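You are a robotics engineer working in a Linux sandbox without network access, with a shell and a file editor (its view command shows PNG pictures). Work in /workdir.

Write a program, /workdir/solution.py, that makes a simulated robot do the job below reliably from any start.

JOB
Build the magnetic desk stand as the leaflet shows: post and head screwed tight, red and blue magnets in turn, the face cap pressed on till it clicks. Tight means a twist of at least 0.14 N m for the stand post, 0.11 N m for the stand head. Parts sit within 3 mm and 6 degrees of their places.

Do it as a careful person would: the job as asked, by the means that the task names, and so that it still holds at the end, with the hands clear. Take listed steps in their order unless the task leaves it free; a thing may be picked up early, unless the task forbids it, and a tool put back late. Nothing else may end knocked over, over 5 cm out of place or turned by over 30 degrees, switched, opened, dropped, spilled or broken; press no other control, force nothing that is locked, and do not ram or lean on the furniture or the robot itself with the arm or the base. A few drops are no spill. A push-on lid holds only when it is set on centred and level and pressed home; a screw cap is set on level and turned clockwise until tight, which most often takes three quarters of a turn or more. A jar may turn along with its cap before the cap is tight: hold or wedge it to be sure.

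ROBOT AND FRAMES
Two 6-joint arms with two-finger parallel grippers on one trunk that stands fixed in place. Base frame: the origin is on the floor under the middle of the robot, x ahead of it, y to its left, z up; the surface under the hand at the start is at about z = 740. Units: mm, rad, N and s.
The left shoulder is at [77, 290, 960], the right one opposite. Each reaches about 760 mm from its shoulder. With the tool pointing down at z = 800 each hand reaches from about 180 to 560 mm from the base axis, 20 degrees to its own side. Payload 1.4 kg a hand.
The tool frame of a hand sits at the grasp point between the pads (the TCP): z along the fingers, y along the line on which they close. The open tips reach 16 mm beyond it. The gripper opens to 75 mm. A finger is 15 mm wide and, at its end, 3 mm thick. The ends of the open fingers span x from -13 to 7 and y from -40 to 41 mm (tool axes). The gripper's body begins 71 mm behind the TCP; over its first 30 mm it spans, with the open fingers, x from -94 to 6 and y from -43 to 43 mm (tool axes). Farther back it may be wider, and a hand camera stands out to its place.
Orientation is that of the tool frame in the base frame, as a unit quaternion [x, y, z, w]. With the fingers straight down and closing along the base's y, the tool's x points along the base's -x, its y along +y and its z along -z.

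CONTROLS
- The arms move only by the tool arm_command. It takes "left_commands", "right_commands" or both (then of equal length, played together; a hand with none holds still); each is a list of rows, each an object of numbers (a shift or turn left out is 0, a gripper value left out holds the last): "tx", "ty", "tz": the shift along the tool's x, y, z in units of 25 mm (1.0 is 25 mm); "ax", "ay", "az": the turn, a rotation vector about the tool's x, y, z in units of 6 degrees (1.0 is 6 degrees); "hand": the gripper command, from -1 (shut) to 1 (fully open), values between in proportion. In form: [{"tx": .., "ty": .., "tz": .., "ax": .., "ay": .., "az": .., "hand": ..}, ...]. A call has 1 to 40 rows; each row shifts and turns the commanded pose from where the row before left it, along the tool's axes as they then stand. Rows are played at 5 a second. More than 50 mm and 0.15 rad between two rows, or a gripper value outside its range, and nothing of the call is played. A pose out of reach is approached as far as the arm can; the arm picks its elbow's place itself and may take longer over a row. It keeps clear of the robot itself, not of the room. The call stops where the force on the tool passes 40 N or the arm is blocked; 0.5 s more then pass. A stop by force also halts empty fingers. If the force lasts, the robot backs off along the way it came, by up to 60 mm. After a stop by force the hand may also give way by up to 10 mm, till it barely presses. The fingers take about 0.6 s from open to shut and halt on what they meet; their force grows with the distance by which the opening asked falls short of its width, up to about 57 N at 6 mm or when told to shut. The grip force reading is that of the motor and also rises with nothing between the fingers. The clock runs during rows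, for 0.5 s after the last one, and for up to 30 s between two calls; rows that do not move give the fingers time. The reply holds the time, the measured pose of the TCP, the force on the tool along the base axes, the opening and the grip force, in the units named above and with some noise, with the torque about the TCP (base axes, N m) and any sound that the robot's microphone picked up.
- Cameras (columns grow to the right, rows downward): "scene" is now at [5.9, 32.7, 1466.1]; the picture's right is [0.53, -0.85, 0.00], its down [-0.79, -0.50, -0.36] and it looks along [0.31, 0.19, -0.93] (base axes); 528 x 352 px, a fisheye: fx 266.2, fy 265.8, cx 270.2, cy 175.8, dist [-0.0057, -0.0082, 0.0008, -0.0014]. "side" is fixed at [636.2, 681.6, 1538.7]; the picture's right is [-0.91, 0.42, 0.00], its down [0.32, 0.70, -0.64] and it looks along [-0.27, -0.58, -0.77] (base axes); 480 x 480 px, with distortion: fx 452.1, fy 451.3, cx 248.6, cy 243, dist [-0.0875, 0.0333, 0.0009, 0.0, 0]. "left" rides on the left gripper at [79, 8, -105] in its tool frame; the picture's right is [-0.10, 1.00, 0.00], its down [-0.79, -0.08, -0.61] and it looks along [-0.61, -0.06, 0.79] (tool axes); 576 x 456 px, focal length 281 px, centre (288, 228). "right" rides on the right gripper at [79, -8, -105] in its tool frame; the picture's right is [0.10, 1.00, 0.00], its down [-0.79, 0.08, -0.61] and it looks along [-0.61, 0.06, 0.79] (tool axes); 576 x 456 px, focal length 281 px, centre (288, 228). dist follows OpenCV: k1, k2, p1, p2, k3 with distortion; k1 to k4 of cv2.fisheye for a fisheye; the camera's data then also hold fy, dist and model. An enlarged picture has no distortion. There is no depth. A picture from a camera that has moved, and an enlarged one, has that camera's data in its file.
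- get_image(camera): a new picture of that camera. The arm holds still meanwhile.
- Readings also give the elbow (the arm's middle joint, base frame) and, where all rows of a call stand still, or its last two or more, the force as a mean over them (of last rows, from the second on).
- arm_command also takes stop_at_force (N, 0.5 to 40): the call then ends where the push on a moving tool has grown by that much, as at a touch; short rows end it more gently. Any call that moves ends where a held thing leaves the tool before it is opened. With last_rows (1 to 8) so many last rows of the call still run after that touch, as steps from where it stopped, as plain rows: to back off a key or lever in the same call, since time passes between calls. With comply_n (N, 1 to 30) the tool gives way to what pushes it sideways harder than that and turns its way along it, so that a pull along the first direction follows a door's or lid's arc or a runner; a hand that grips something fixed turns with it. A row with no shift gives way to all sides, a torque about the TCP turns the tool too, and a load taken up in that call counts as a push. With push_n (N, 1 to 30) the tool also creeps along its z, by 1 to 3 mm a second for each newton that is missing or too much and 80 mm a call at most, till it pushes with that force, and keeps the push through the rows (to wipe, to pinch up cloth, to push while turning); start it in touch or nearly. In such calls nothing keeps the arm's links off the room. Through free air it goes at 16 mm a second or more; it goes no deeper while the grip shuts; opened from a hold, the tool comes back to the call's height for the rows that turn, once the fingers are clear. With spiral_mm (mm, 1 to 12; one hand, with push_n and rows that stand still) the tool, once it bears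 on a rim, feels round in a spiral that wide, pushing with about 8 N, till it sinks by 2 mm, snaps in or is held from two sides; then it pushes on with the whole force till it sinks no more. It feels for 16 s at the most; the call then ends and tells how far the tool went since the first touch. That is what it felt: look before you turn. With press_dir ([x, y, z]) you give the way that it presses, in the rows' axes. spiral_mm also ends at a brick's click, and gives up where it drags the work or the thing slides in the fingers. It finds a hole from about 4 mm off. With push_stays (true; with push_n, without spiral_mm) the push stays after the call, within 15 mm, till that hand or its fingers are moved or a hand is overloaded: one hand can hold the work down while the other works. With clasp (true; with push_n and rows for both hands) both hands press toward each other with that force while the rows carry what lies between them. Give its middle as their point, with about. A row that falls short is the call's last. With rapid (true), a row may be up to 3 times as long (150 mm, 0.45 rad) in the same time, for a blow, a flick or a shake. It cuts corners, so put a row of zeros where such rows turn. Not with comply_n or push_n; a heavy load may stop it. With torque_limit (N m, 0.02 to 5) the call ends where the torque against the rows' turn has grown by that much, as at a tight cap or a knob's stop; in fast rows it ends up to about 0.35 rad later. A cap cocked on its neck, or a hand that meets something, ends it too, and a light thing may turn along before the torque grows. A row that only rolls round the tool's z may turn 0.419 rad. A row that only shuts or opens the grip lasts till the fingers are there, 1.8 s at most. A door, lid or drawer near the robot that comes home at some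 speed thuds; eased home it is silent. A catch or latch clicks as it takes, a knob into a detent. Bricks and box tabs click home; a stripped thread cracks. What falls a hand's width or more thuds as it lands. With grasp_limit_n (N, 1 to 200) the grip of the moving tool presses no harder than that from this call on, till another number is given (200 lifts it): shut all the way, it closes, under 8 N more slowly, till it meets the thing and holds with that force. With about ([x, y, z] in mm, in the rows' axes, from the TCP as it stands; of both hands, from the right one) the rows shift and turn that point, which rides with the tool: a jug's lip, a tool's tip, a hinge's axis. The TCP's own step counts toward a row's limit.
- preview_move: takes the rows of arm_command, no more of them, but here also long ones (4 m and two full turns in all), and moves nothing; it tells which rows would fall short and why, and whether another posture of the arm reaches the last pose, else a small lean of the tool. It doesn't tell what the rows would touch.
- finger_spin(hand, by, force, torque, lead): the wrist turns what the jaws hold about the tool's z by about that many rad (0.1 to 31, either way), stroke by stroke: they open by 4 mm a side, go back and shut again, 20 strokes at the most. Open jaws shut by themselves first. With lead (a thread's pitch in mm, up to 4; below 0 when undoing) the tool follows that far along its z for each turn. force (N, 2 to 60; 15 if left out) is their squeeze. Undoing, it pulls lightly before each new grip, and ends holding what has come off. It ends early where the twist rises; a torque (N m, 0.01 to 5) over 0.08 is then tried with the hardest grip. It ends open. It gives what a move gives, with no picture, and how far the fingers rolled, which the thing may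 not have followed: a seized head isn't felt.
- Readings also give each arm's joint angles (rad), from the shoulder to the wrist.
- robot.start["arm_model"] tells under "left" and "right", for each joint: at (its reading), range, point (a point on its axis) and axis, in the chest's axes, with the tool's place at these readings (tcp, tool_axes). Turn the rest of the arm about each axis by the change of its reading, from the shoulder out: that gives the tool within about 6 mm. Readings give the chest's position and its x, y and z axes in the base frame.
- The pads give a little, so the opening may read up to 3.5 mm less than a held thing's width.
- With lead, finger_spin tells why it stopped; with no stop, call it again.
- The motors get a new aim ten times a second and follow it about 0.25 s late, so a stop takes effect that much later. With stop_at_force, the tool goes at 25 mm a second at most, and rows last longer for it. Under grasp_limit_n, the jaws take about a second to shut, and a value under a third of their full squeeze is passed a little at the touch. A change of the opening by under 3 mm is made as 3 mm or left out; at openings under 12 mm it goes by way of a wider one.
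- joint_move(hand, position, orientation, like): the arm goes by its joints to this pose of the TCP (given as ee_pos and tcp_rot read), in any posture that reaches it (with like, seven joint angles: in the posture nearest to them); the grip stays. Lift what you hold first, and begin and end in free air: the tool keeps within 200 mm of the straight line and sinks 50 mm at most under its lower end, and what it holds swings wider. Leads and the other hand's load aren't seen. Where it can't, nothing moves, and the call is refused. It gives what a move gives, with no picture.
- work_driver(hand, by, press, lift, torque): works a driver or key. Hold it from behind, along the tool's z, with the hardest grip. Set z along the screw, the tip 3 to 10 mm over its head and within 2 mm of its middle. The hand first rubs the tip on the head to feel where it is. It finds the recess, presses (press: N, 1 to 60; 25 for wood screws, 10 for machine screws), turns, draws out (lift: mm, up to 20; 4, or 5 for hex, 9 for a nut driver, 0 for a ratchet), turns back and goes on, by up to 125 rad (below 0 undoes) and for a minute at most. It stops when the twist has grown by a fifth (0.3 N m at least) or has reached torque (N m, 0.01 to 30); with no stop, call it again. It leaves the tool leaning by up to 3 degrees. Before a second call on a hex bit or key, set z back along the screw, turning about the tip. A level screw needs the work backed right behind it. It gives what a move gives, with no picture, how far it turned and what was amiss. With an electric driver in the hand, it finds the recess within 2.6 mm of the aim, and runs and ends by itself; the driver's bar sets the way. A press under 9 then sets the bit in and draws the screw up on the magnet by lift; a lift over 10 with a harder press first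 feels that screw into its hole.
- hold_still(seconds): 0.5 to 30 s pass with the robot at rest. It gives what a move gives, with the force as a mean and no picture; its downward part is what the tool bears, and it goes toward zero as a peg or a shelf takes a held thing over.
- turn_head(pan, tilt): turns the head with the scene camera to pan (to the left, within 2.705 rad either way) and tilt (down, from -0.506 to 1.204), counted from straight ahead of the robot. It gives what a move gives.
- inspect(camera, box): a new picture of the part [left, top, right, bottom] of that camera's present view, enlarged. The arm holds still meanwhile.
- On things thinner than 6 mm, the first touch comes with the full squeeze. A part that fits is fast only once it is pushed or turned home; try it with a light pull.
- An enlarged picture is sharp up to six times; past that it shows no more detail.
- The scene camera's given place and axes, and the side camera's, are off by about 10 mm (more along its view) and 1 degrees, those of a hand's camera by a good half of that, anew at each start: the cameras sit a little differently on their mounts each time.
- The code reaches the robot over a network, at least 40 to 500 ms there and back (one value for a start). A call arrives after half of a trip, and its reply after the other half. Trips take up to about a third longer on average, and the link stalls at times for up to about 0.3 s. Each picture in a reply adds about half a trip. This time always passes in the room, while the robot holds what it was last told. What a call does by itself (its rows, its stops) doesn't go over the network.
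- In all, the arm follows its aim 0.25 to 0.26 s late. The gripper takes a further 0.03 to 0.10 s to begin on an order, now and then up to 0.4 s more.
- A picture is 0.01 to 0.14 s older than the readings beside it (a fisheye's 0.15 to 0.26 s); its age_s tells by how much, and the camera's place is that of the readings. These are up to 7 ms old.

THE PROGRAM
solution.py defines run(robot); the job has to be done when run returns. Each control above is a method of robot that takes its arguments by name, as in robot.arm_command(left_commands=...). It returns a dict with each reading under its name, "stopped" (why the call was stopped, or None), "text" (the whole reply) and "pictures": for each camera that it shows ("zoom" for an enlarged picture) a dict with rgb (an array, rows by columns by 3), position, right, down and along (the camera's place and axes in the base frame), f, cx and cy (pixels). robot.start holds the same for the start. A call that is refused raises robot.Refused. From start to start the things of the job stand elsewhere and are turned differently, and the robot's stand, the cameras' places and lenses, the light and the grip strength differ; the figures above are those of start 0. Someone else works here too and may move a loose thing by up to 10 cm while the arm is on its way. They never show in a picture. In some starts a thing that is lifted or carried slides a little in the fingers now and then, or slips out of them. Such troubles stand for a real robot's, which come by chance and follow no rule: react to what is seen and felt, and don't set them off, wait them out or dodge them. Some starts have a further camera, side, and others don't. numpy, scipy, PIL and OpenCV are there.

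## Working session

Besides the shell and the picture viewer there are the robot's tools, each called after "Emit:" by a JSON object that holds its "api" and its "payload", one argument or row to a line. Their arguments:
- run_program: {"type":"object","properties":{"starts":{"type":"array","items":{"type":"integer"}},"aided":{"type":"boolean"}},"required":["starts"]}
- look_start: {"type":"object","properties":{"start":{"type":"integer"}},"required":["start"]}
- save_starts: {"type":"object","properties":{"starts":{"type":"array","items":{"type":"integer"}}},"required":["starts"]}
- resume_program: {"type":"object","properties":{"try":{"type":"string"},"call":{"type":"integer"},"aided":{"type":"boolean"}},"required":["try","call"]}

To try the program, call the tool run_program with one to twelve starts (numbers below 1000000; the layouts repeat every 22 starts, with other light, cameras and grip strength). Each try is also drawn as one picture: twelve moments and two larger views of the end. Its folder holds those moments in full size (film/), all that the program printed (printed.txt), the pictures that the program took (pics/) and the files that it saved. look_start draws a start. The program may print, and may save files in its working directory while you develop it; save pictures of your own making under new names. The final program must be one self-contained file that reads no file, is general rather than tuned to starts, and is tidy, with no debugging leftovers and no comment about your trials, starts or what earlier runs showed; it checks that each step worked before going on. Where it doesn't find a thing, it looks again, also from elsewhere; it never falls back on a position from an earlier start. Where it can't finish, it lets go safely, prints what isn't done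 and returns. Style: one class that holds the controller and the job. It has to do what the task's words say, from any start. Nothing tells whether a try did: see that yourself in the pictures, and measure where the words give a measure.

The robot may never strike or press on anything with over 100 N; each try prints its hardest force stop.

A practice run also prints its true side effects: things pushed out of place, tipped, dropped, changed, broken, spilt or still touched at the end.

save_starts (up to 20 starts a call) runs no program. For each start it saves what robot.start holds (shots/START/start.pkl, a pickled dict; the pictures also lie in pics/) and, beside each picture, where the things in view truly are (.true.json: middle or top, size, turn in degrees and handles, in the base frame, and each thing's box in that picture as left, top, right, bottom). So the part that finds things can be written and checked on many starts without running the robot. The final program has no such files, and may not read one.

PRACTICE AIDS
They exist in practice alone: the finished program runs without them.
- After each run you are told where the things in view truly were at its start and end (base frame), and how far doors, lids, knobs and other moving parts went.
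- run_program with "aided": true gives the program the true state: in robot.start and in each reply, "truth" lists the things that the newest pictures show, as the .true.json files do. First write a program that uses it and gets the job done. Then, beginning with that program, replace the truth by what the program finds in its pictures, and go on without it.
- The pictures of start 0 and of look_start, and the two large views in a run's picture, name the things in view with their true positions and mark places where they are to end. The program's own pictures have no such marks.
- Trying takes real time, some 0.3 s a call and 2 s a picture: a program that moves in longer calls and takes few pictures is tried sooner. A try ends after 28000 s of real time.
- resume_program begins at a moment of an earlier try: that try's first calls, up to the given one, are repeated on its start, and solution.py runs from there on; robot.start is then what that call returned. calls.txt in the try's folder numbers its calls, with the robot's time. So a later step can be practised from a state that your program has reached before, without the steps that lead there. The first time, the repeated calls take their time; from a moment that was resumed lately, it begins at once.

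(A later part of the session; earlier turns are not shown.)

```bash
cd /workdir && cat src/15_parts.py src/20_arm.py src/25_find.py
```

```text
# ---------------------------------------------------------------- the parts and the gripper

def turned_shape(rims, walls, body, near=(), far=(), holes=(), lines=(), exact=False):
    """A round part: its rims (z, r), some of which show only on the near or the far side, the walls whose
    sides show (r, z0, z1), its bulk (r, z0, z1) and its holes (x, y, z, r)."""
    circles = [(0, 0, z, r, half) for half, group in ((0, rims), (1, near), (-1, far)) for z, r in group]
    return dict(circles=circles + [(*hole, 0) for hole in holes], walls=walls, lines=lines, exact=exact,
                solids=[prism(*b) for b in body])


POCKETS = [(18.12 * math.cos(a), 18.12 * math.sin(a)) for a in np.arange(6) * math.pi / 3]
MAGNET = turned_shape([(12, 5.2), (11.15, 6), (0.75, 6), (0, 5.2)], [(6, 1, 11)], [(6, 0.9, 11), (5, 0, 12)])
SHAPES = {
    "foot": turned_shape([(8.2, 50), (0, 50), (18.2, 8.9), (8.2, 8.9), (54.3, 3)], [(4, 18, 52), (8.9, 8, 18)],
                         [(50, 0, 8), (8.9, 8, 18), (4, 18, 52.5)],
                         lines=rectangle(10.75, 27.75, 8.2, 23) + rectangle(10.75, 27.75, 8.2, -23), exact=True),
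    "ballast": dict(lines=rectangle(9.5, 26.7, 14.9) + rectangle(9.8, 26.8, 0.4),
                    solids=[hull(corners((-9.7, -26.7, 0), (9.7, 26.7, 14.3)))]),
    "cover": turned_shape([(0, 50), (24.6, 12.5), (13, 12.5), (24.6, 5.1)], [(12.5, 13, 24)],
                          [(50, 0.2, 10), (48.8, 9, 12.6), (12.3, 12, 24.3)], near=[(13, 48.8)], far=[(12.65, 49.45)]),
    "ring": turned_shape([(10, 11.33), (9.33, 12), (0.67, 12), (9.33, 4.57)], [(12, 1, 9)], [(12, 0.7, 9.3)]),
    "post": turned_shape([(84.3, 9.8), (0, 10), (13, 10), (94.6, 3)], [(10, 0, 83), (4, 85, 92)],
                         [(10, 0.2, 83.8), (3.9, 83, 93.3)]),
    "head": turned_shape([(23, 26.5), (19.05, 29.5), (19.05, 26.5), (14.45, 29.5), (0, 10)], [],
                         [(26.5, 19.3, 22.9), (29.5, 14.7, 18.8), (10, 0, 15)],
                         holes=[(x, y, 23, 6.48) for x, y in POCKETS], exact=True),
    "red": MAGNET,
    "blue": MAGNET,
    "cap": turned_shape([(0, 29.5)], [(29.5, 0, 13)], [(29.5, 0.2, 13), (26.5, 0, 15.7)],
                        near=[(12, 29.5), (14.9, 26.8)], far=[(16, 26.8), (14.7, 29.4)]),
}
MAT_SHAPE = dict(lines=rectangle(PALLET[0] - 4, PALLET[1] - 4, 0), exact=True)
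LEAFLET = dict(lines=[((0, -210, 3), (0, 210, 3))] + [((0, y, 3), (45, y, 65)) for y in (-210, 210)])
LEAFLET_BULK = np.array([(x, y, z) for y in (-215, 215) for x, z in ((-4, 0), (-4, 5), (185, 270), (250, 0))], float)


def finger_point(width, side, x, z, depth=1.0):
    """A point of a finger in the tool frame; depth runs from its pad (0) to its back (1)."""
    thickness = 2.9 + 0.178 * (16 - z) + 0.25 * min(max(-14 - z, 0), 35)
    return x, side * (width / 2 + depth * thickness), z


def finger_back(z):
    return -4 - 0.886 * (16 - z)


def finger_shape(width):
    """The edges of both fingertips that the hand's camera sees against the mat."""
    lines = []
    for side in (-1, 1):
        ends = (((7, 15.3, 1), (7, -12, 1)), ((7, 16.25, 0.27), (7, 16.25, 0.9)), ((7, 16, 0), (-4, 16, 0)),
                ((-4, 16, 0), (finger_back(0), 0, 0)))
        lines += [[finger_point(width, side, *end) for end in pair] for pair in ends]
    return dict(lines=lines, exact=True)


def finger_solids(width):
    return [hull([finger_point(width - 0.6, side, x, z, depth) for z in zs for x in (7.3, finger_back(z) - 0.3)
                  for depth in (0, 1.2)]) for side in (-1, 1) for zs in ((16.5, -14), (-14, -71))]


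@functools.lru_cache(maxsize=None)
def gripper_balls(width):
    """Balls (x, y, z, r) in the tool frame that cover the fingers, the gripper's body and its camera."""
    balls = []
    for z, step, r in [(z, 3, 0) for z in (16, 13, 10, 7, 4)] + [(z, 7, 1) for z in (0, -6, -12, -20)] + \
                      [(z, 14, 4) for z in (-32, -45, -58)]:
        for x in np.linspace(7, finger_back(z), int((7 - finger_back(z)) / step) + 2):
            balls += [(*finger_point(width, side, x, z, depth), r) for side in (-1, 1) for depth in (0, 1)]
    balls += [(*p, 12) for p in lattice((45, 36, 18), 18 - 1e-6) + (-42, 0, -99)]
    balls += [(x, y, z, 16) for x, z in ((80, -108), (55, -122), (25, -135)) for y in (-8, 8)]
    return np.array(balls)


@functools.lru_cache(maxsize=None)
def part_balls(kind):
    points, _ = outline(SHAPES[kind], np.array([500.0, 0, 0]), 8)
    return np.c_[points, np.zeros(len(points))]


def moved_balls(T, balls):
    return np.c_[apply(T, balls[:, :3]), balls[:, 3]]


def gaps(balls, solids):
    """The least room between some balls and each of some convex solids; above 30 mm it is only an estimate."""
    points = np.ascontiguousarray(balls[:, :3].T)
    low, high = (balls[:, :3] - balls[:, 3:]).min(0), (balls[:, :3] + balls[:, 3:]).max(0)
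    rough = [(s[:, :3] @ (low + high) / 2 - np.abs(s[:, :3]) @ (high - low) / 2 - s[:, 3]).max() for s in solids]
    return np.array([far if far > 30 else ((s[:, :3] @ points - s[:, 3:]).max(0) - balls[:, 3]).min()
                     for s, far in zip(solids, rough)])


def clearance(balls, solids):
    return gaps(balls, solids).min(initial=1e3)


def part_points(kind, T):
    return apply(T, part_balls(kind)[:, :3])


def grip_pose(kind, yaw, pitch, height=None):
    """Where the tool holds a part, in the part's axes."""
    R = tool_axes(yaw, pitch)
    lowest = min((R @ (x, 0, 16))[2] for x in (-4, 7))
    x, y, _ = R @ (1.5 + 3.5 * pitch, 0, 16)
    return frame((-x, -y, (height or GRIPS[kind].height) - lowest), R)



def tipped(kind, pose, yaw, lean):
    """A part standing at pose, tipped over its lower edge about the line on which a grip at yaw closes."""
    edge = rot_z(yaw) @ (np.sign(lean) * part_balls(kind)[:, 0].max(), 0, 0)
    return pose @ turned(np.eye(4), rot_z(yaw) @ rot_y(lean) @ rot_z(-yaw), edge)


def namings(kind, pose):
    """A part that looks the same upside down has two poses. Returns those that are not head down."""
    poses = [pose]
    if kind in ("ballast", "ring", "red", "blue"):
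        poses.append(turned(pose, rot_exp(pose[:3, 1] * math.pi), middle_of(kind, pose)))
    return [T for T in poses if T[2, 2] > -0.5]


def like(kind, pose, old):
    """Of the poses that describe the same lie of a part, the one nearest to old."""
    pose = max(namings(kind, pose) or [pose], key=lambda T: T[:3, 2] @ old[:3, 2])
    period = {"ballast": math.pi, "head": math.pi / 3}.get(kind, 1e-6)
    turn = heading((pose[:3, :3].T @ rot_between(old[:3, 2], pose[:3, 2]) @ old[:3, :3])[:, 0])
    return pose @ frame(R=rot_z(turn - wrap(turn, period)))

# ---------------------------------------------------------------- the arm

def arm_base(hand):
    return np.array([60.0, 300.0 * SIDE[hand], 960.0])


def chain(hand, a):
    """The tool pose and the six joint axes (points, directions) at joint angles a."""
    base = arm_base(hand)
    R0 = rot_z(a[0])
    shoulder = base + 20 * R0[:, 0]
    elbow = shoulder + R0 @ rot_y(a[1]) @ (0, 0, UPPER_ARM)
    wrist = elbow + R0 @ rot_y(a[1] + a[2]) @ (-FOREARM[1], 0, FOREARM[0])
    R3 = R0 @ rot_y(a[1] + a[2] + a[3])
    knuckle = wrist + WRIST * R3[:, 2]
    R = R3 @ rot_x(-a[4]) @ rot_z(a[5])
    points = np.array([base, shoulder, elbow, wrist, knuckle, knuckle])
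    axes = np.array([R0[:, 2], R0[:, 1], R0[:, 1], R0[:, 1], -R3[:, 0], R[:, 2]])
    return frame(knuckle + R @ TOOL, R), points, axes


def forward(hand, a):
    return chain(hand, a)[0]


def jacobian(hand, a, point=None):
    """How a point on the tool shifts (mm) and the tool turns (rad) with each joint."""
    T, points, axes = chain(hand, a)
    return np.r_[np.cross(axes, (T[:3, 3] if point is None else point) - points).T, axes.T]


def backward(hand, T):
    """The joint angles for tool pose T; where the arm is too short, they stretch it."""
    R = T[:3, :3]
    w = T[:3, 3] - R @ TOOL - arm_base(hand)
    a0 = heading(w)
    local = rot_z(-a0) @ R
    a4 = math.asin(np.clip(local[1, 2], -1, 1))
    pitch = math.atan2(local[0, 2], local[2, 2]) % (2 * math.pi)
    a5 = heading((rot_y(pitch) @ rot_x(-a4)).T @ local[:, 0])
    out = math.hypot(w[0], w[1]) - 20 - WRIST * math.sin(pitch)
    up = w[2] - WRIST * math.cos(pitch)
    fore = math.hypot(*FOREARM)
    c = (out * out + up * up - UPPER_ARM ** 2 - fore ** 2) / (2 * UPPER_ARM * fore)
    c = min(max(c, -1.0), 1.0)
    bend = math.acos(c)
    a1 = math.atan2(out, up) - math.atan2(fore * math.sin(bend), UPPER_ARM + fore * c)
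    a2 = bend + math.atan2(FOREARM[1], FOREARM[0])
    return np.array([a0, a1, a2, pitch - a1 - a2, a4, a5])


def sag(a, x):
    """How far the arm's own weight bends each joint beyond its reading."""
    forearm = FOREARM[0] * math.sin(a[1] + a[2]) - FOREARM[1] * math.cos(a[1] + a[2])
    out = np.cumsum([WRIST * math.sin(a[1] + a[2] + a[3]), forearm, UPPER_ARM * math.sin(a[1])])[::-1]
    return np.r_[0, x[11:14] * out / 500, 0, 0]


def true_pose(hand, a, x):
    """The tool pose at read angles a, given the arm's errors x: base, joint zeros, sag and hand."""
    T = forward(hand, a + x[5:11] + sag(a, x))
    return nudged(shifted(turned(T, rot_exp((x[3], x[4], 0)), arm_base(hand)), x[:3]), x[14:20])


def tool_axes(yaw, pitch):
    """The tool with its pads closing level, facing along yaw, its tips leaning forward by pitch."""
    return rot_z(yaw) @ np.diag([-1.0, 1.0, -1.0]) @ rot_y(-pitch)


# ---------------------------------------------------------------- finding things in a wide view

def resting(kind, R):
    """The pose of a part turned by R that lies on the plane z = 0 with its middle over the origin."""
    points = part_balls(kind)[:, :3]
    x, y, _ = R @ (0, 0, points[:, 2].max() / 2)
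    return frame((-x, -y, -(points @ R.T)[:, 2].min()), R)


@functools.lru_cache(maxsize=None)
def rests(kind):
    """The poses in which a part may lie: the upright ones, and those on its side or askew."""
    def around(count, degrees, tilt=0.0, spin=0):
        return [resting(kind, rot_z(k * degrees / count * DEG) @ rot_y(tilt * DEG) @ rot_z(spin * DEG))
                for k in range(count)]

    upright = around(*{"foot": (12, 180), "ballast": (18, 180), "head": (4, 60)}.get(kind, (1, 0)))
    if kind == "head":
        return upright, around(12, 360, 36.5) + around(12, 360, 36.5, 30) + around(6, 360, 16) + around(6, 360, 16, 30)
    askew = {"foot": (0, 0), "ballast": (18, 180, 90), "post": (48, 360, 90), "cover": (8, 360, 14), "cap": (8, 360, 16)}
    return upright, around(*askew.get(kind, (9, 180, 90)))


def middle_of(kind, T):
    return apply(T, (0, 0, part_balls(kind)[:, 2].max() / 2))


def colour_mask(view, colour):
    low, high, least = COLOURS[colour]
    a, b = view["lab"][..., 1], view["lab"][..., 2]
    hue = np.degrees(np.arctan2(b, a))
    return (((hue - low) % 360 < high - low) & (np.hypot(a, b) > least)).astype(np.uint8)


def silhouette(view, points):
    mask = np.zeros(view["lab"].shape[:2], np.uint8)
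    return cv2.fillConvexPoly(mask, cv2.convexHull(project(view, points).clip(-1e4, 1e4).astype(np.int32)), 1)


def blurred(mask, sigma):
    return cv2.GaussianBlur(mask.astype(np.float32), (0, 0), sigma)


def patches(mask, pixel):
    """Where a colour covers more than a few small parts could."""
    return grown((blurred(mask, 22 / pixel) > 0.22).astype(np.uint8), 14 / pixel)


def colour_spots(mask, radius):
    """The middles of round patches of about that radius (px), the fullest first."""
    fill = blurred(mask, 0.6 * radius)
    spots = []
    while fill.max() > 0.35 and len(spots) < 12:
        spots.append(cv2.minMaxLoc(fill)[3])
        cv2.circle(fill, spots[-1], int(1.75 * radius), 0, -1)
    return spots


def mat_outline(view):
    """The green mat's pose, roughly, from its patch of colour."""
    _, labels, stats, _ = cv2.connectedComponentsWithStats(colour_mask(view, "mat"))
    if len(stats) < 2:
        raise Trouble("the pallet is not seen")
    mask = labels == 1 + np.argmax(stats[1:, cv2.CC_STAT_AREA])
    rim = cv2.convexHull(np.argwhere(mask)[:, ::-1])[:, 0]
    middle, size, degrees = cv2.minAreaRect(on_level(view, rim, MAT)[:, :2].astype(np.float32))
    if np.abs(np.sort(size) / 2 / PALLET - 1).max() > 0.2:
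        raise Trouble("the pallet is not seen")
    return frame((*middle, MAT), rot_z(wrap((degrees + 90 * (size[0] > size[1])) * DEG, math.pi))), mask


def unbent(picture, pose):
    """A fisheye picture as a plain view."""
    height, width = picture["rgb"].shape[:2]
    lens = np.array([[picture["f"], 0, picture["cx"]], [0, picture.get("fy", picture["f"]), picture["cy"]], [0, 0, 1]])
    plain = np.array([[picture["f"], 0, width], [0, picture["f"], height], [0, 0, 1]])
    grid = cv2.fisheye.initUndistortRectifyMap(lens, np.array(picture["dist"], float), np.eye(3), plain,
                                               (2 * width, 2 * height), cv2.CV_32FC1)
    rgb = cv2.remap(picture["rgb"], *grid, cv2.INTER_LINEAR)
    return make_view({"rgb": rgb, "f": picture["f"], "cx": width, "cy": height}, pose), np.dstack(grid)


def stitched(pictures, pose, points):
    """Enlarged pictures from one standpoint, joined into one view that shows the points."""
    f = 1.15 * np.linalg.norm(points.mean(0) - pose[:3, 3])
    px = project({"pose": pose, "f": f, "centre": np.zeros(2)}, points)
    centre, size = -px.min(0), tuple(np.ptp(px, axis=0).astype(int))
    total, weight = 0, 1e-6
    for picture in pictures:
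        scale = f / picture["f"]
        shift = centre - 0.5 - scale * (np.array([picture["cx"], picture["cy"]]) - 0.5)
        warp = np.c_[scale * np.eye(2), shift]
        inside = np.pad(np.ones(np.subtract(picture["rgb"].shape[:2], 4), np.uint8), 2)
        share = cv2.warpAffine(cv2.distanceTransform(inside, cv2.DIST_C, 3), warp, size)[..., None] ** 2
        total = total + share * cv2.warpAffine(picture["rgb"], warp, size, flags=cv2.INTER_CUBIC)
        weight = weight + share
    return make_view({"rgb": (total / weight).round().astype(np.uint8), "f": f, "cx": centre[0], "cy": centre[1]}, pose)
```

```bash
cd /workdir && cat src/30_ctrl.py
```

```text
class DeskStandJob:
    def __init__(self, robot):
        self.robot = robot
        self.now = robot.start
        self.aim = {hand: self.angles(hand) for hand in SIDE}
        self.lag = {hand: np.array([-DEAD_BAND, DEAD_BAND]) for hand in SIDE}
        self.kick = {hand: np.array([KICK, KICK]) for hand in SIDE}
        self.errors = {hand: np.zeros(len(ARM_SPREAD)) for hand in SIDE}
        self.sightings = {hand: [] for hand in SIDE}
        self.lens = {hand: inverse(self.read_pose(hand)) @ self.given_pose(robot.start["pictures"][hand])
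                     for hand in SIDE}
        self.optics = {name: (p["f"], np.array(p["rgb"].shape[1::-1], float)) for name, p in robot.start["pictures"].items()}
        self.out = set(SIDE)        # the hands that are not parked
        self.jolted = set()         # the hands whose last move was stopped
        self.held = None            # the part in a hand; its "grasp" is its pose in the tool frame
        self.parts = []             # each with its "kind", its "pose" and whether it is "built" in
        self.foot = None
        self.pallet = None
        self.leaflet = None
        self.bench = []             # the solids of the table, the pallet and the leaflet

    # ------------------------------------------------------------ readings

    def read_pose(self, hand):
        return frame(self.now[hand + "_ee_pos"], Rotation.from_quat(self.now[hand + "_tcp_rot"]).as_matrix())

    @staticmethod
    def given_pose(picture):
        u, _, v = np.linalg.svd(np.array([picture["right"], picture["down"], picture["along"]], float).T)
        return frame(picture["position"], u @ v)

    def angles(self, hand):
        """The joint angles, made finer with the tool's pose, since all readings are rounded."""
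        q, s = self.now[hand + "_joint angles"], SIDE[hand]
        a = np.array([-s * q[0], q[1], q[3], q[4], s * (q[5] - math.pi / 2), -s * q[6]])
        T, read = forward(hand, a), self.read_pose(hand)
        weight = np.r_[[1 / 0.08] * 3, [1 / 0.001] * 3]
        J = jacobian(hand, a) * weight[:, None]
        miss = np.r_[read[:3, 3] - T[:3, 3], rot_log(read[:3, :3] @ T[:3, :3].T)] * weight
        return a + np.linalg.solve(J.T @ J + np.eye(6) / 0.0006 ** 2, J.T @ miss)

    def tool(self, hand, a=None):
        return true_pose(hand, self.angles(hand) if a is None else a, self.errors[hand])

    def opening(self, hand):
        return self.now[hand + "_gripper_width"]

    # ------------------------------------------------------------ joint angles for a pose

    def solve(self, hand, T):
        """The angles to be read when the tool truly stands at T. They may lie beyond the joints' ranges."""
        x = self.errors[hand]
        bare = T @ inverse(nudged(np.eye(4), x[14:20]))
        a = backward(hand, turned(shifted(bare, -x[:3]), rot_exp((-x[3], -x[4], 0)), arm_base(hand)))
        return a - x[5:11] - sag(a - x[5:11], x)

    def within_reach(self, hand, a, margin):
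        return bool(np.all(a > JOINT_LOW + margin) and np.all(a < JOINT_HIGH - margin))

    def above(self, hand, T, point, height):
        """Angles that hold a point of the tool above where T has it, with the elbow already as at T."""
        a = np.clip(self.solve(hand, T), JOINT_LOW, JOINT_HIGH)
        return self.solve_with(hand, shifted(T, height * UP), point, ELBOW_STILL, a)

    def solve_with(self, hand, T, point, free, a=None, slide=False):
        """Angles near a that put a point of the tool where T has it, and the rest near T, by the free joints.

        With slide, the shoulder is to do the last part of the way later."""
        a = self.angles(hand) if a is None else a.copy()
        start = a.copy()
        moving = free | (SHOULDER & slide)
        weight = np.r_[10, 10, 10, 150, 150, 150]
        for _ in range(4):
            now = self.tool(hand, a)
            here = apply(now, point)
            miss = np.r_[apply(T, point) - here, rot_log(T[:3, :3] @ now[:3, :3].T)]
            J = jacobian(hand, a + self.errors[hand][5:11], here)[:, moving]
            a[moving] += np.linalg.lstsq(J * weight[:, None], miss * weight, rcond=None)[0]
        return np.clip(np.where(free, a, start), JOINT_LOW, JOINT_HIGH)

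    # ------------------------------------------------------------ moving

    def play(self, hand, aims, width=None, rest=0, **options):
        """Lead the motors through a list of joint aims, one row each unless a step is too long."""
        rows, last = [], self.aim[hand]
        for aim in aims:
            for n in itertools.count(1):
                poses = [forward(hand, last + (aim - last) * k / n) for k in range(n + 1)]
                steps = np.array([offset(A, B) for A, B in zip(poses, poses[1:])])
                if np.linalg.norm(steps[:, :3], axis=1).max() < 45 and np.linalg.norm(steps[:, 3:], axis=1).max() < 0.14:
                    break
            rows += [dict(zip(("tx", "ty", "tz", "ax", "ay", "az"), map(float, np.r_[s[:3] / 25, s[3:] / (6 * DEG)])))
                     for s in steps]
            last = aim
        rows += [{"tx": 0.0} for _ in range(rest)]
        if width is not None:
            rows[0]["hand"] = float(np.clip(width / 37.55 - 1, -1, 1))
        self.aim[hand] = last
        for first in range(0, len(rows), 40):
            self.now = self.robot.arm_command(**{hand + "_commands": rows[first:first + 40]}, **options)
            if self.now["stopped"]:
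                self.aim[hand] = self.angles(hand)
                self.jolted.add(hand)
                raise Trouble("the arm was stopped: " + self.now["stopped"])

    def steer(self, hand, goal, free=ALL_JOINTS, pace=30.0, width=None, touching=False):
        """Take the free joints to goal. Friction keeps each behind its aim, so aim ahead by the lag seen so far."""
        start = self.angles(hand)
        step = np.where(free & (np.abs(goal - start) > 0.2 * DEAD_BAND), goal - start, 0)
        way = np.sign(step)
        low, high = self.lag[hand]
        lead = np.where(way == 0, self.slack(hand) - start, np.where(way > 0, high, low))
        rows = math.ceil(max(np.abs(step * (450, 450, 400, 300, 250, 250)).max() / pace, 1))
        self.play(hand, [start + lead + step * k / rows for k in range(rows + 1)], width, rest=3)
        if not touching:
            seen = np.clip(self.aim[hand] - self.angles(hand), -2.5 * DEAD_BAND, 2.5 * DEAD_BAND)
            self.lag[hand] += 0.6 * (seen - self.lag[hand]) * np.array([step < -DEG, step > DEG])

    def slack(self, hand):
        """The aims at which the joints stay where they are and push nothing."""
        return np.r_[self.aim[hand][0], (self.angles(hand) + self.lag[hand].mean(0))[1:]]

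    def trim(self, hand, T, point, within=0.3, rise=None):
        """Line a point of the tool up with T by short pulses, which move a sticking joint less than a steady pull.

        The height is set to within rise mm; without rise the point is put on the shoulder's arc through its goal."""
        free = WRIST_JOINTS | (SHOULDER & (rise is not None))
        enough = np.array([1, (rise or 1) / 450, 1, within / 240, within / 170, 0.6 * DEG])
        for _ in range(12):
            start = self.angles(hand)
            step = self.solve_with(hand, T, point, free) - start
            if abs(step[1]) < enough[1]:
                step = self.solve_with(hand, shifted(T, self.height_over(hand, T, point) * UP * free[1]), point,
                                       WRIST_JOINTS, slide=True) - start
            way = np.sign(step) * (np.abs(step) > enough)
            if not way.any():
                return True
            want, rest, side = np.minimum(np.abs(step), DEG), self.slack(hand), ((way > 0).astype(int), np.arange(6))
            self.play(hand, [rest + way * (self.kick[hand][side] + want / KICK_GAIN), rest], rest=2)
            short = np.abs(way) * want - way * (self.angles(hand) - start)
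            self.kick[hand][side] = np.clip(self.kick[hand][side] + 0.45 * short / KICK_GAIN, 0.4 * KICK, 2 * KICK)
        return False

    def height_over(self, hand, T, point):
        return (apply(self.tool(hand), point) - apply(T, point))[2]

    def glide(self, hand, T, point, pace=8.0, touching=False):
        """A short move up or down with the elbow kept still."""
        self.steer(hand, self.solve_with(hand, T, point, ELBOW_STILL), ELBOW_STILL, pace, touching=touching)

    def set_jaws(self, hand, width, squeeze=200):
        self.play(hand, [self.slack(hand)], width, rest=6 if width == 0 else 3, grasp_limit_n=squeeze)

    # ------------------------------------------------------------ room to move

    def obstacles(self, but=()):
        solids = list(self.bench)
        for part in self.parts:
            if part is not self.held and not any(part is p for p in but):
                solids += placed(SHAPES[part["kind"]]["solids"], part["pose"])
        return solids

    def travel(self, hand, goal, width=None):
        """Go to far joint angles, over whatever is in the way and no higher."""
        for other in self.out - {hand}:
            self.park(other)
        self.out.add(hand)
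        balls = gripper_balls(round(max(width or 0, self.opening(hand))))
        if self.held:
            balls = np.r_[balls, moved_balls(self.held["grasp"], part_balls(self.held["kind"]))]
        solids, start = self.obstacles(), self.angles(hand)

        def room(a):
            return clearance(moved_balls(self.tool(hand, a), balls), solids)

        def raised(a, z):
            for _ in range(4):
                turn = (z - self.tool(hand, a)[2, 3]) / 400
                a = np.clip(a + max(turn, 0) * np.array([0, -1, 0, 1, 0, 0]), JOINT_LOW, JOINT_HIGH)
            return a

        level = max(self.tool(hand, a)[2, 3] for a in (start, goal))
        for z in level + np.arange(0, 300, 15):
            up, over = raised(start, z), raised(goal, z)
            n = int(np.abs(over - up).max() / 0.04) + 2
            if all(room(a) > 15 for a in np.linspace(up, over, n)):
                break
        pace = 25 if self.held else 40
        for a, b in ((start, up), (up, over), (over, goal)):
            if np.abs(b - a).max() > 0.3 * DEG:
                self.steer(hand, b, pace=pace, width=width if b is not up else None)

    def park(self, hand):
        """Take a hand out of the way. The last move also settles the motors' aim, which a stop leaves in doubt."""
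        others, self.out = self.out - {hand}, {hand}
        s = SIDE[hand]
        T = frame((208, 476 * s, 980), tool_axes(s * 50 * DEG, 0))
        self.travel(hand, backward(hand, T))
        if hand in self.jolted:
            self.now = self.robot.joint_move(hand=hand, position=T[:3, 3].tolist(), like=self.now[hand + "_joint angles"],
                                             orientation=Rotation.from_matrix(T[:3, :3]).as_quat().tolist())
            self.aim[hand] = backward(hand, T)
            self.lag[hand] = np.array([-DEAD_BAND, DEAD_BAND])
            self.jolted.remove(hand)
        self.out = others

    # ------------------------------------------------------------ cameras

    def zoom(self, camera, box):
        return self.robot.inspect(camera=camera, box=[int(round(b)) for b in box])["pictures"]["zoom"]

    def look(self, hand, points, margin):
        """An enlarged view of some points, with margin mm around them, through the hand's camera."""
        f, size = self.optics[hand]
        camera = {"pose": self.tool(hand) @ self.lens[hand], "f": f, "centre": size / 2}
        px = project(camera, points)
        pad = margin * f / np.linalg.norm(np.mean(points, 0) - camera["pose"][:3, 3])
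        low, high = np.clip(px.min(0) - pad, 0, size), np.clip(px.max(0) + pad, 0, size)
        half = size / 2 * np.clip(((high - low) / size).max(), 1 / 6, 1)
        middle = np.clip((low + high) / 2, half, size - half)
        view = make_view(self.zoom(hand, np.r_[middle - half, middle + half]), self.tool(hand) @ self.lens[hand])
        view["hand"], view["angles"] = hand, self.angles(hand)
        return view

    def screened(self, view, *but):
        """The view, knowing what hides what: the fingers and all parts but those named."""
        view["screens"] = []
        if "hand" in view:
            tool = self.tool(view["hand"])
            view["screens"] += placed(finger_solids(self.opening(view["hand"])), tool)
        for part in self.parts:
            if not any(part is p for p in but):
                pose = tool @ part["grasp"] if part is self.held else part["pose"]
                view["screens"] += placed(SHAPES[part["kind"]]["solids"], pose)
        return view

    # ------------------------------------------------------------ calibration

    def learn(self, view, seen, info, known, doubt):
        """Correct the arm's errors with a part that was seen at one pose and is known to be at another."""
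        hand = view["hand"]
        weight = loosened(info, np.linalg.inv(spread(*doubt)))
        in_tool = inverse(self.tool(hand, view["angles"])) @ seen
        self.sightings[hand].append((view["angles"], in_tool, known, np.linalg.cholesky(weight).T))

        def misses(y):
            out = [W @ offset(known, true_pose(hand, a, y * ARM_SPREAD) @ rel) for a, rel, known, W in self.sightings[hand]]
            return np.concatenate([m / (1 + m @ m / 20) ** 0.25 for m in out] + [y])

        self.errors[hand] = ARM_SPREAD * least_squares(misses, self.errors[hand] / ARM_SPREAD, method="lm", ftol=1e-3).x
        view["pose"] = self.tool(hand) @ self.lens[hand]
        return self.tool(hand) @ in_tool

    def stance(self, hand, point, distance, swing, pitch):
        """Angles at which the hand's camera looks at a point from that far, or None."""
        yaw = heading(point - arm_base(hand)) + swing
        for more in np.arange(0, 30, 5) * DEG:
            camera = frame(R=tool_axes(yaw, pitch + more)) @ self.lens[hand]
            T = frame(point - camera[:3, 3] - distance * camera[:3, 2], tool_axes(yaw, pitch + more))
            for _ in range(12):
                if clearance(moved_balls(T, gripper_balls(60)), self.obstacles()) > (25 if self.sightings[hand] else 50):
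                    break
                T = shifted(T, 10 * UP)
            if self.within_reach(hand, self.solve(hand, T), 0.15):
                return self.solve(hand, T)
        return None

    def free_spots(self, hand, radius):
        """Places on the mat with the room around each, those handy for the hand first."""
        spots = apply(self.pallet, lattice((PALLET[0] - radius - 8, PALLET[1] - radius - 8, 0), 20))
        apart = [np.linalg.norm((spots[:, None] - part_points(p["kind"], p["pose"]))[..., :2], axis=2).min(1)
                 for p in self.parts if p is not self.held]
        apart.append(np.hypot(*(spots - self.foot["pose"][:3, 3])[:, :2].T) - 50)
        apart += [np.hypot(*(spots - apply(self.pallet, peg))[:, :2].T) - 5 for peg in PEGS]
        room = np.min(apart, 0) - radius
        reach = np.hypot(*(spots - arm_base(hand))[:, :2].T)
        order = np.argsort(np.abs(reach - 400) / 10 - np.minimum(room, 45))
        return [spots[i] for i in order if room[i] > 15]

    def find_fingers(self, hand):
        """Find where the camera sits on its gripper, from the fingertips seen against the mat."""
        for spot in self.free_spots(hand, 40)[::5][:5]:
            a = self.stance(hand, spot, 230, 0, 0)
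            if a is None:
                continue
            self.travel(hand, a, width=56)
            self.set_jaws(hand, 56)
            tool, shape = self.tool(hand), finger_shape(self.opening(hand))
            view = self.look(hand, apply(tool, np.vstack(shape["lines"])), 12)
            T, _, share = find_shape(view, shape, [tool], 16, spread(6, 6, 6, 0.6, 0.6, 0.6), deep=12)
            if share > 0.8:
                self.lens[hand] = inverse(T) @ view["pose"]
                return
        raise Trouble("the %s camera does not show its fingertips" % hand)

    def calibrate(self, hand):
        """Learn how the arm's true pose differs from its readings, by looking at the foot from several sides."""
        if self.sightings[hand]:
            return
        self.find_fingers(hand)
        self.sight_stand(hand)

    def sight_stand(self, hand):
        foot, known = self.foot, self.foot["pose"]
        points = part_points("foot", known)
        for distance, swing, pitch, doubt in ((270, 0, 5, 60), (220, 0, 15, 15), (210, 35, 25, 15), (210, -35, 25, 15),
                                              (330, 15, -5, 10), (180, 0, 32, 8), (190, -10, 0, 8), (200, -75, 10, 10), (200, 75, 10, 10)):
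            a = self.stance(hand, known[:3, 3] + 15 * UP, distance, swing * DEG, pitch * DEG)
            if a is None:
                continue
            self.travel(hand, a, width=75)
            doubt = doubt if self.sightings[hand] else 60
            view = self.screened(self.look(hand, points, doubt), foot)
            seen, info, share = find_shape(view, SHAPES["foot"], [known], doubt, spread(doubt, doubt, doubt, 5, 5, 5),
                                           deep=doubt / 3)
            if share > 0.4:
                self.learn(view, seen, info, known, SIGHTING)
        if len(self.sightings[hand]) < 4:
            self.sightings[hand] = []
            raise Trouble("the %s camera does not show the foot" % hand)
```

```bash
cd /workdir && cat src/40_survey.py
```

```text
    # ------------------------------------------------------------ taking stock

    def level_under(self, points):
        """The height of what lies under each point: the table, the mat or the stand."""
        points = np.asarray(points, float)
        on_pallet = np.all(np.abs(apply(inverse(self.pallet), points)[..., :2]) < PALLET, axis=-1)
        level = np.where(on_pallet, MAT, TABLE)
        for part in self.parts:
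            if part["built"] and part["kind"] in DECKS:
                radius, height = DECKS[part["kind"]]
                over = np.linalg.norm((points - part["pose"][:3, 3])[..., :2], axis=-1) < radius
                level = np.where(over & (points[..., 2] > part["pose"][2, 3]), part["pose"][2, 3] + height, level)
        return level

    def overview(self):
        """A sharp view of the pallet and the table around it through the head's camera."""
        for hand in sorted(self.out):
            self.park(hand)
        self.robot.turn_head(pan=0.0, tilt=1.0)
        self.now = self.robot.hold_still(seconds=0.5)
        whole = self.robot.get_image(camera="scene")["pictures"]["scene"]
        rough, source = unbent(whole, self.given_pose(whole))
        pallet, _ = mat_outline(rough)
        pictures = []
        for y in (-310, 0, 310):
            px = project(rough, apply(pallet, corners((-215, y - 175, -12), (280, y + 175, -12))))
            px = cv2.remap(source, px[None].astype(np.float32), None, cv2.INTER_LINEAR, borderMode=cv2.BORDER_REPLICATE)[0]
            pictures.append(self.zoom("scene", np.r_[px.min(0).clip(0), np.minimum(px.max(0), self.optics["scene"][1])]))
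        view = stitched(pictures, self.given_pose(pictures[0]), apply(pallet, corners((-215, -480, -12), (280, 480, -12))))

        pallet, mask = mat_outline(view)
        patch = {**view, "lab": 50 * blurred(np.dstack([mask] * 3), 1.0)}
        seen, _, share = fit_shape(patch, MAT_SHAPE, pallet, (pallet, spread(30, 30, 30, 3, 3, 3)), (20, 12, 8, 5, 3, 2))
        if share < 0.5:
            raise Trouble("the pallet is not seen")
        if self.pallet is None:
            self.pallet = frame((*pallet[:2, 3], MAT), rot_z(heading(seen[:3, 0])))
        view["pose"] = self.pallet @ inverse(seen) @ view["pose"]
        return view

    def find_bench(self, view):
        poses = [self.pallet @ frame((215, 30, -12), rot_z(a * DEG)) for a in np.arange(-16, 17, 1.0)]
        fits = [fit_shape(view, LEAFLET, shifted(T, shift), (shifted(T, shift), spread(9, 9, 1, 0.5, 3, 2)))
                for T, shift in scan_shape(view, LEAFLET, poses, lattice((60, 170, 0), 4), 3, 5)]
        leaflet, _, share = max(fits, key=lambda fit: fit[2])
        boxes = (((-210, -900, -300), (700, 900, -12)), ((-PALLET[0], -PALLET[1], -12), (*PALLET, 0)))
        self.bench = [hull(apply(self.pallet, corners(*box))) for box in boxes]
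        self.bench += [prism(4, MAT, MAT + 11, *apply(self.pallet, peg)[:2]) for peg in PEGS]
        self.leaflet = apply(leaflet if share > 0.4 else poses[16], LEAFLET_BULK)
        self.bench.append(hull(self.leaflet))

    def by_colour(self, view, kind, pixel, ignored):
        """Fits of a coloured part at each patch of its colour."""
        fits = []
        for px in colour_spots(colour_mask(view, kind) & (1 - ignored), part_balls(kind)[:, 0].max() / pixel)[:6]:
            ray = view["pose"][:3, 3] + np.outer(np.arange(0, 1400, 1.0), sight(view, px))
            point = ray[np.argmax(ray[:, 2] < self.level_under(ray) + 6)] - 6 * UP
            poses = [shifted(T, point) for T in sum(rests(kind), [])]
            fits.append(find_shape(view, SHAPES[kind], poses, 3, spread(4, 4, 1, 2, 2, 20), slack=1))
        return fits

    def by_edges(self, view, kind, poses, pixel, ignored):
        """Fits of a part where the edges of some of its poses match best, anywhere on or around the pallet."""
        shape, maps = SHAPES[kind], edge_maps(view, 2) * (1 - ignored)
        places = apply(self.pallet, lattice((250, 470, 0), 3 * pixel) + (35, 0, 40))
        places[:, 2] = self.level_under(places)
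        px = project(view, places + 10 * UP).astype(int)
        shown = (px >= 0).all(1) & (px < ignored.shape[::-1]).all(1)
        side = int(70 / pixel)
        busy = np.sort([cv2.blur(m, (side, side)) for m in maps[::2]], 0)[3]
        places = places[shown][busy[px[shown, 1], px[shown, 0]] > 0.035]
        cells, guesses = np.round(places[:, :2] / 110) @ (1, 100), []
        for cell in np.unique(cells):
            middle = places[cells == cell].mean(0)
            guesses += best_shifts(view, maps, shape, [shifted(T, middle) for T in poses],
                                   places[cells == cell] - middle, 20 / pixel, 2)
        poses = [shifted(T, shift) for _, T, shift in sorted(guesses, key=lambda g: -g[0])[:12 * STOCK[kind]]]
        return [fit_shape(view, shape, T, (T, spread(6, 6, 4, 6, 6, 15)), (7, 5, 4, 3, 2, 2)) for T in poses]

    def spot(self, view, kind, count, pixel, ignored):
        """Up to count poses at which a wide view shows a part of this kind, outside the ignored pixels."""
        def best(fits, least):
            found = []
            for T, _, share in sorted(fits, key=lambda fit: -fit[2]):
                if share > least and all(np.linalg.norm(middle_of(kind, T) - middle_of(kind, P)) > 9 for P in found):
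                    found.append(T)
            return found[:count]

        if kind in COLOURS:
            return best(self.by_colour(view, kind, pixel, ignored), 0.3)
        upright, askew = rests(kind)
        fits = self.by_edges(view, kind, upright, pixel, ignored)
        if len(best(fits, CLEAR_SHARE[kind])) < count:
            fits += self.by_edges(view, kind, askew, pixel, ignored)
        return best(fits, 0.75 * CLEAR_SHARE[kind])

    def take_stock(self, view):
        """Note where the loose parts lie that a wide view shows. Those it does not show keep their last places."""
        pixel = np.linalg.norm(on_level(view, np.array(view["lab"].shape[1::-1]) / 2, MAT) - view["pose"][:3, 3]) / view["f"]
        gaudy = np.max([colour_mask(view, colour) for colour in ("red", "blue", "ring")], 0)
        blank = (view["lab"][..., 0] < 0.5).astype(np.uint8)
        ignored = silhouette(view, self.leaflet) | patches(gaudy, pixel) | grown(blank, 4)
        for part in self.parts:
            if part["built"] and part["kind"] in COLOURS:
                ignored |= grown(silhouette(view, part_points(part["kind"], part["pose"])), 4 / pixel)
        self.screened(view, *self.loose())
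        for kind, count in STOCK.items():
            count -= sum(p["kind"] == kind and p["built"] for p in self.parts)
            poses = self.spot(view, kind, count, pixel, ignored) if count else []
            unseen = [p["pose"] for p in self.loose(kind)
                      if all(np.linalg.norm(middle_of(kind, p["pose"]) - middle_of(kind, T)) > 25 for T in poses)]
            self.parts = [p for p in self.parts if p["built"] or p["kind"] != kind]
            self.parts += [{"kind": kind, "pose": T, "built": False}
                           for T in ([self.settled(view, kind, T) for T in poses] + unseen)[:count]]
            for T in poses if kind in ("foot", "cover", "head", "cap") else ():
                ignored |= silhouette(view, part_points(kind, T))

    def loose(self, kind=None):
        return [p for p in self.parts if not p["built"] and kind in (None, p["kind"])]

    def settled(self, view, kind, T):
        """A pose that was seen, made level if it nearly is, and moved along the line of sight till the part rests."""
        ray = middle_of(kind, T) - view["pose"][:3, 3]
        for axis in range(3 if kind == "ballast" else 1):
            if abs(T[2, 2 - axis]) > math.cos(7 * DEG):
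                T = turned(T, rot_between(T[:3, 2 - axis] * np.sign(T[2, 2 - axis]), UP), middle_of(kind, T))
        if kind != "ballast" and abs(T[2, 2]) < math.sin(12 * DEG):
            T = turned(T, rot_between(T[:3, 2], T[:3, 2] * (1, 1, 0)), middle_of(kind, T))
        points = part_points(kind, T)
        inward = 5 * unit((middle_of(kind, T) - points) * (1, 1, 0))
        gap = (points[:, 2] - self.level_under(points + inward + 4 * UP)).min()
        return shifted(T, -ray * gap / ray[2]) if abs(gap) < 14 else T

    def survey(self):
        """Find the stand and the loose parts with the head's camera."""
        view = self.overview()
        if self.foot:
            widest = [p for p in self.parts if p["built"] and p["kind"] in DECKS]
            self.see_stand(view, max(widest, key=lambda p: p["pose"][2, 3]), 110)
        else:
            self.find_bench(view)
        self.take_stock(view)
        if not self.foot:
            if not self.loose("foot"):
                raise Trouble("the foot is not seen")
            self.foot = self.loose("foot")[0]
            self.foot["built"] = True

    def search(self, kind):
        """Look for a part that the head's camera does not show, through the hands' cameras."""
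        for x, y in ((130, 0), (130, -220), (130, 220), (-80, 0), (-80, -250), (-80, 250), (130, -400), (130, 400)):
            place = apply(self.pallet, (x, y, 0))
            for hand in sorted(SIDE, key=lambda h: np.linalg.norm(place - arm_base(h))):
                a = self.stance(hand, place, 340, 0, 0)
                if a is not None:
                    self.travel(hand, a, width=75)
                    self.take_stock(self.look(hand, place[None], 170))
                    if self.loose(kind):
                        return
        raise Trouble("no %s is found" % kind)
```

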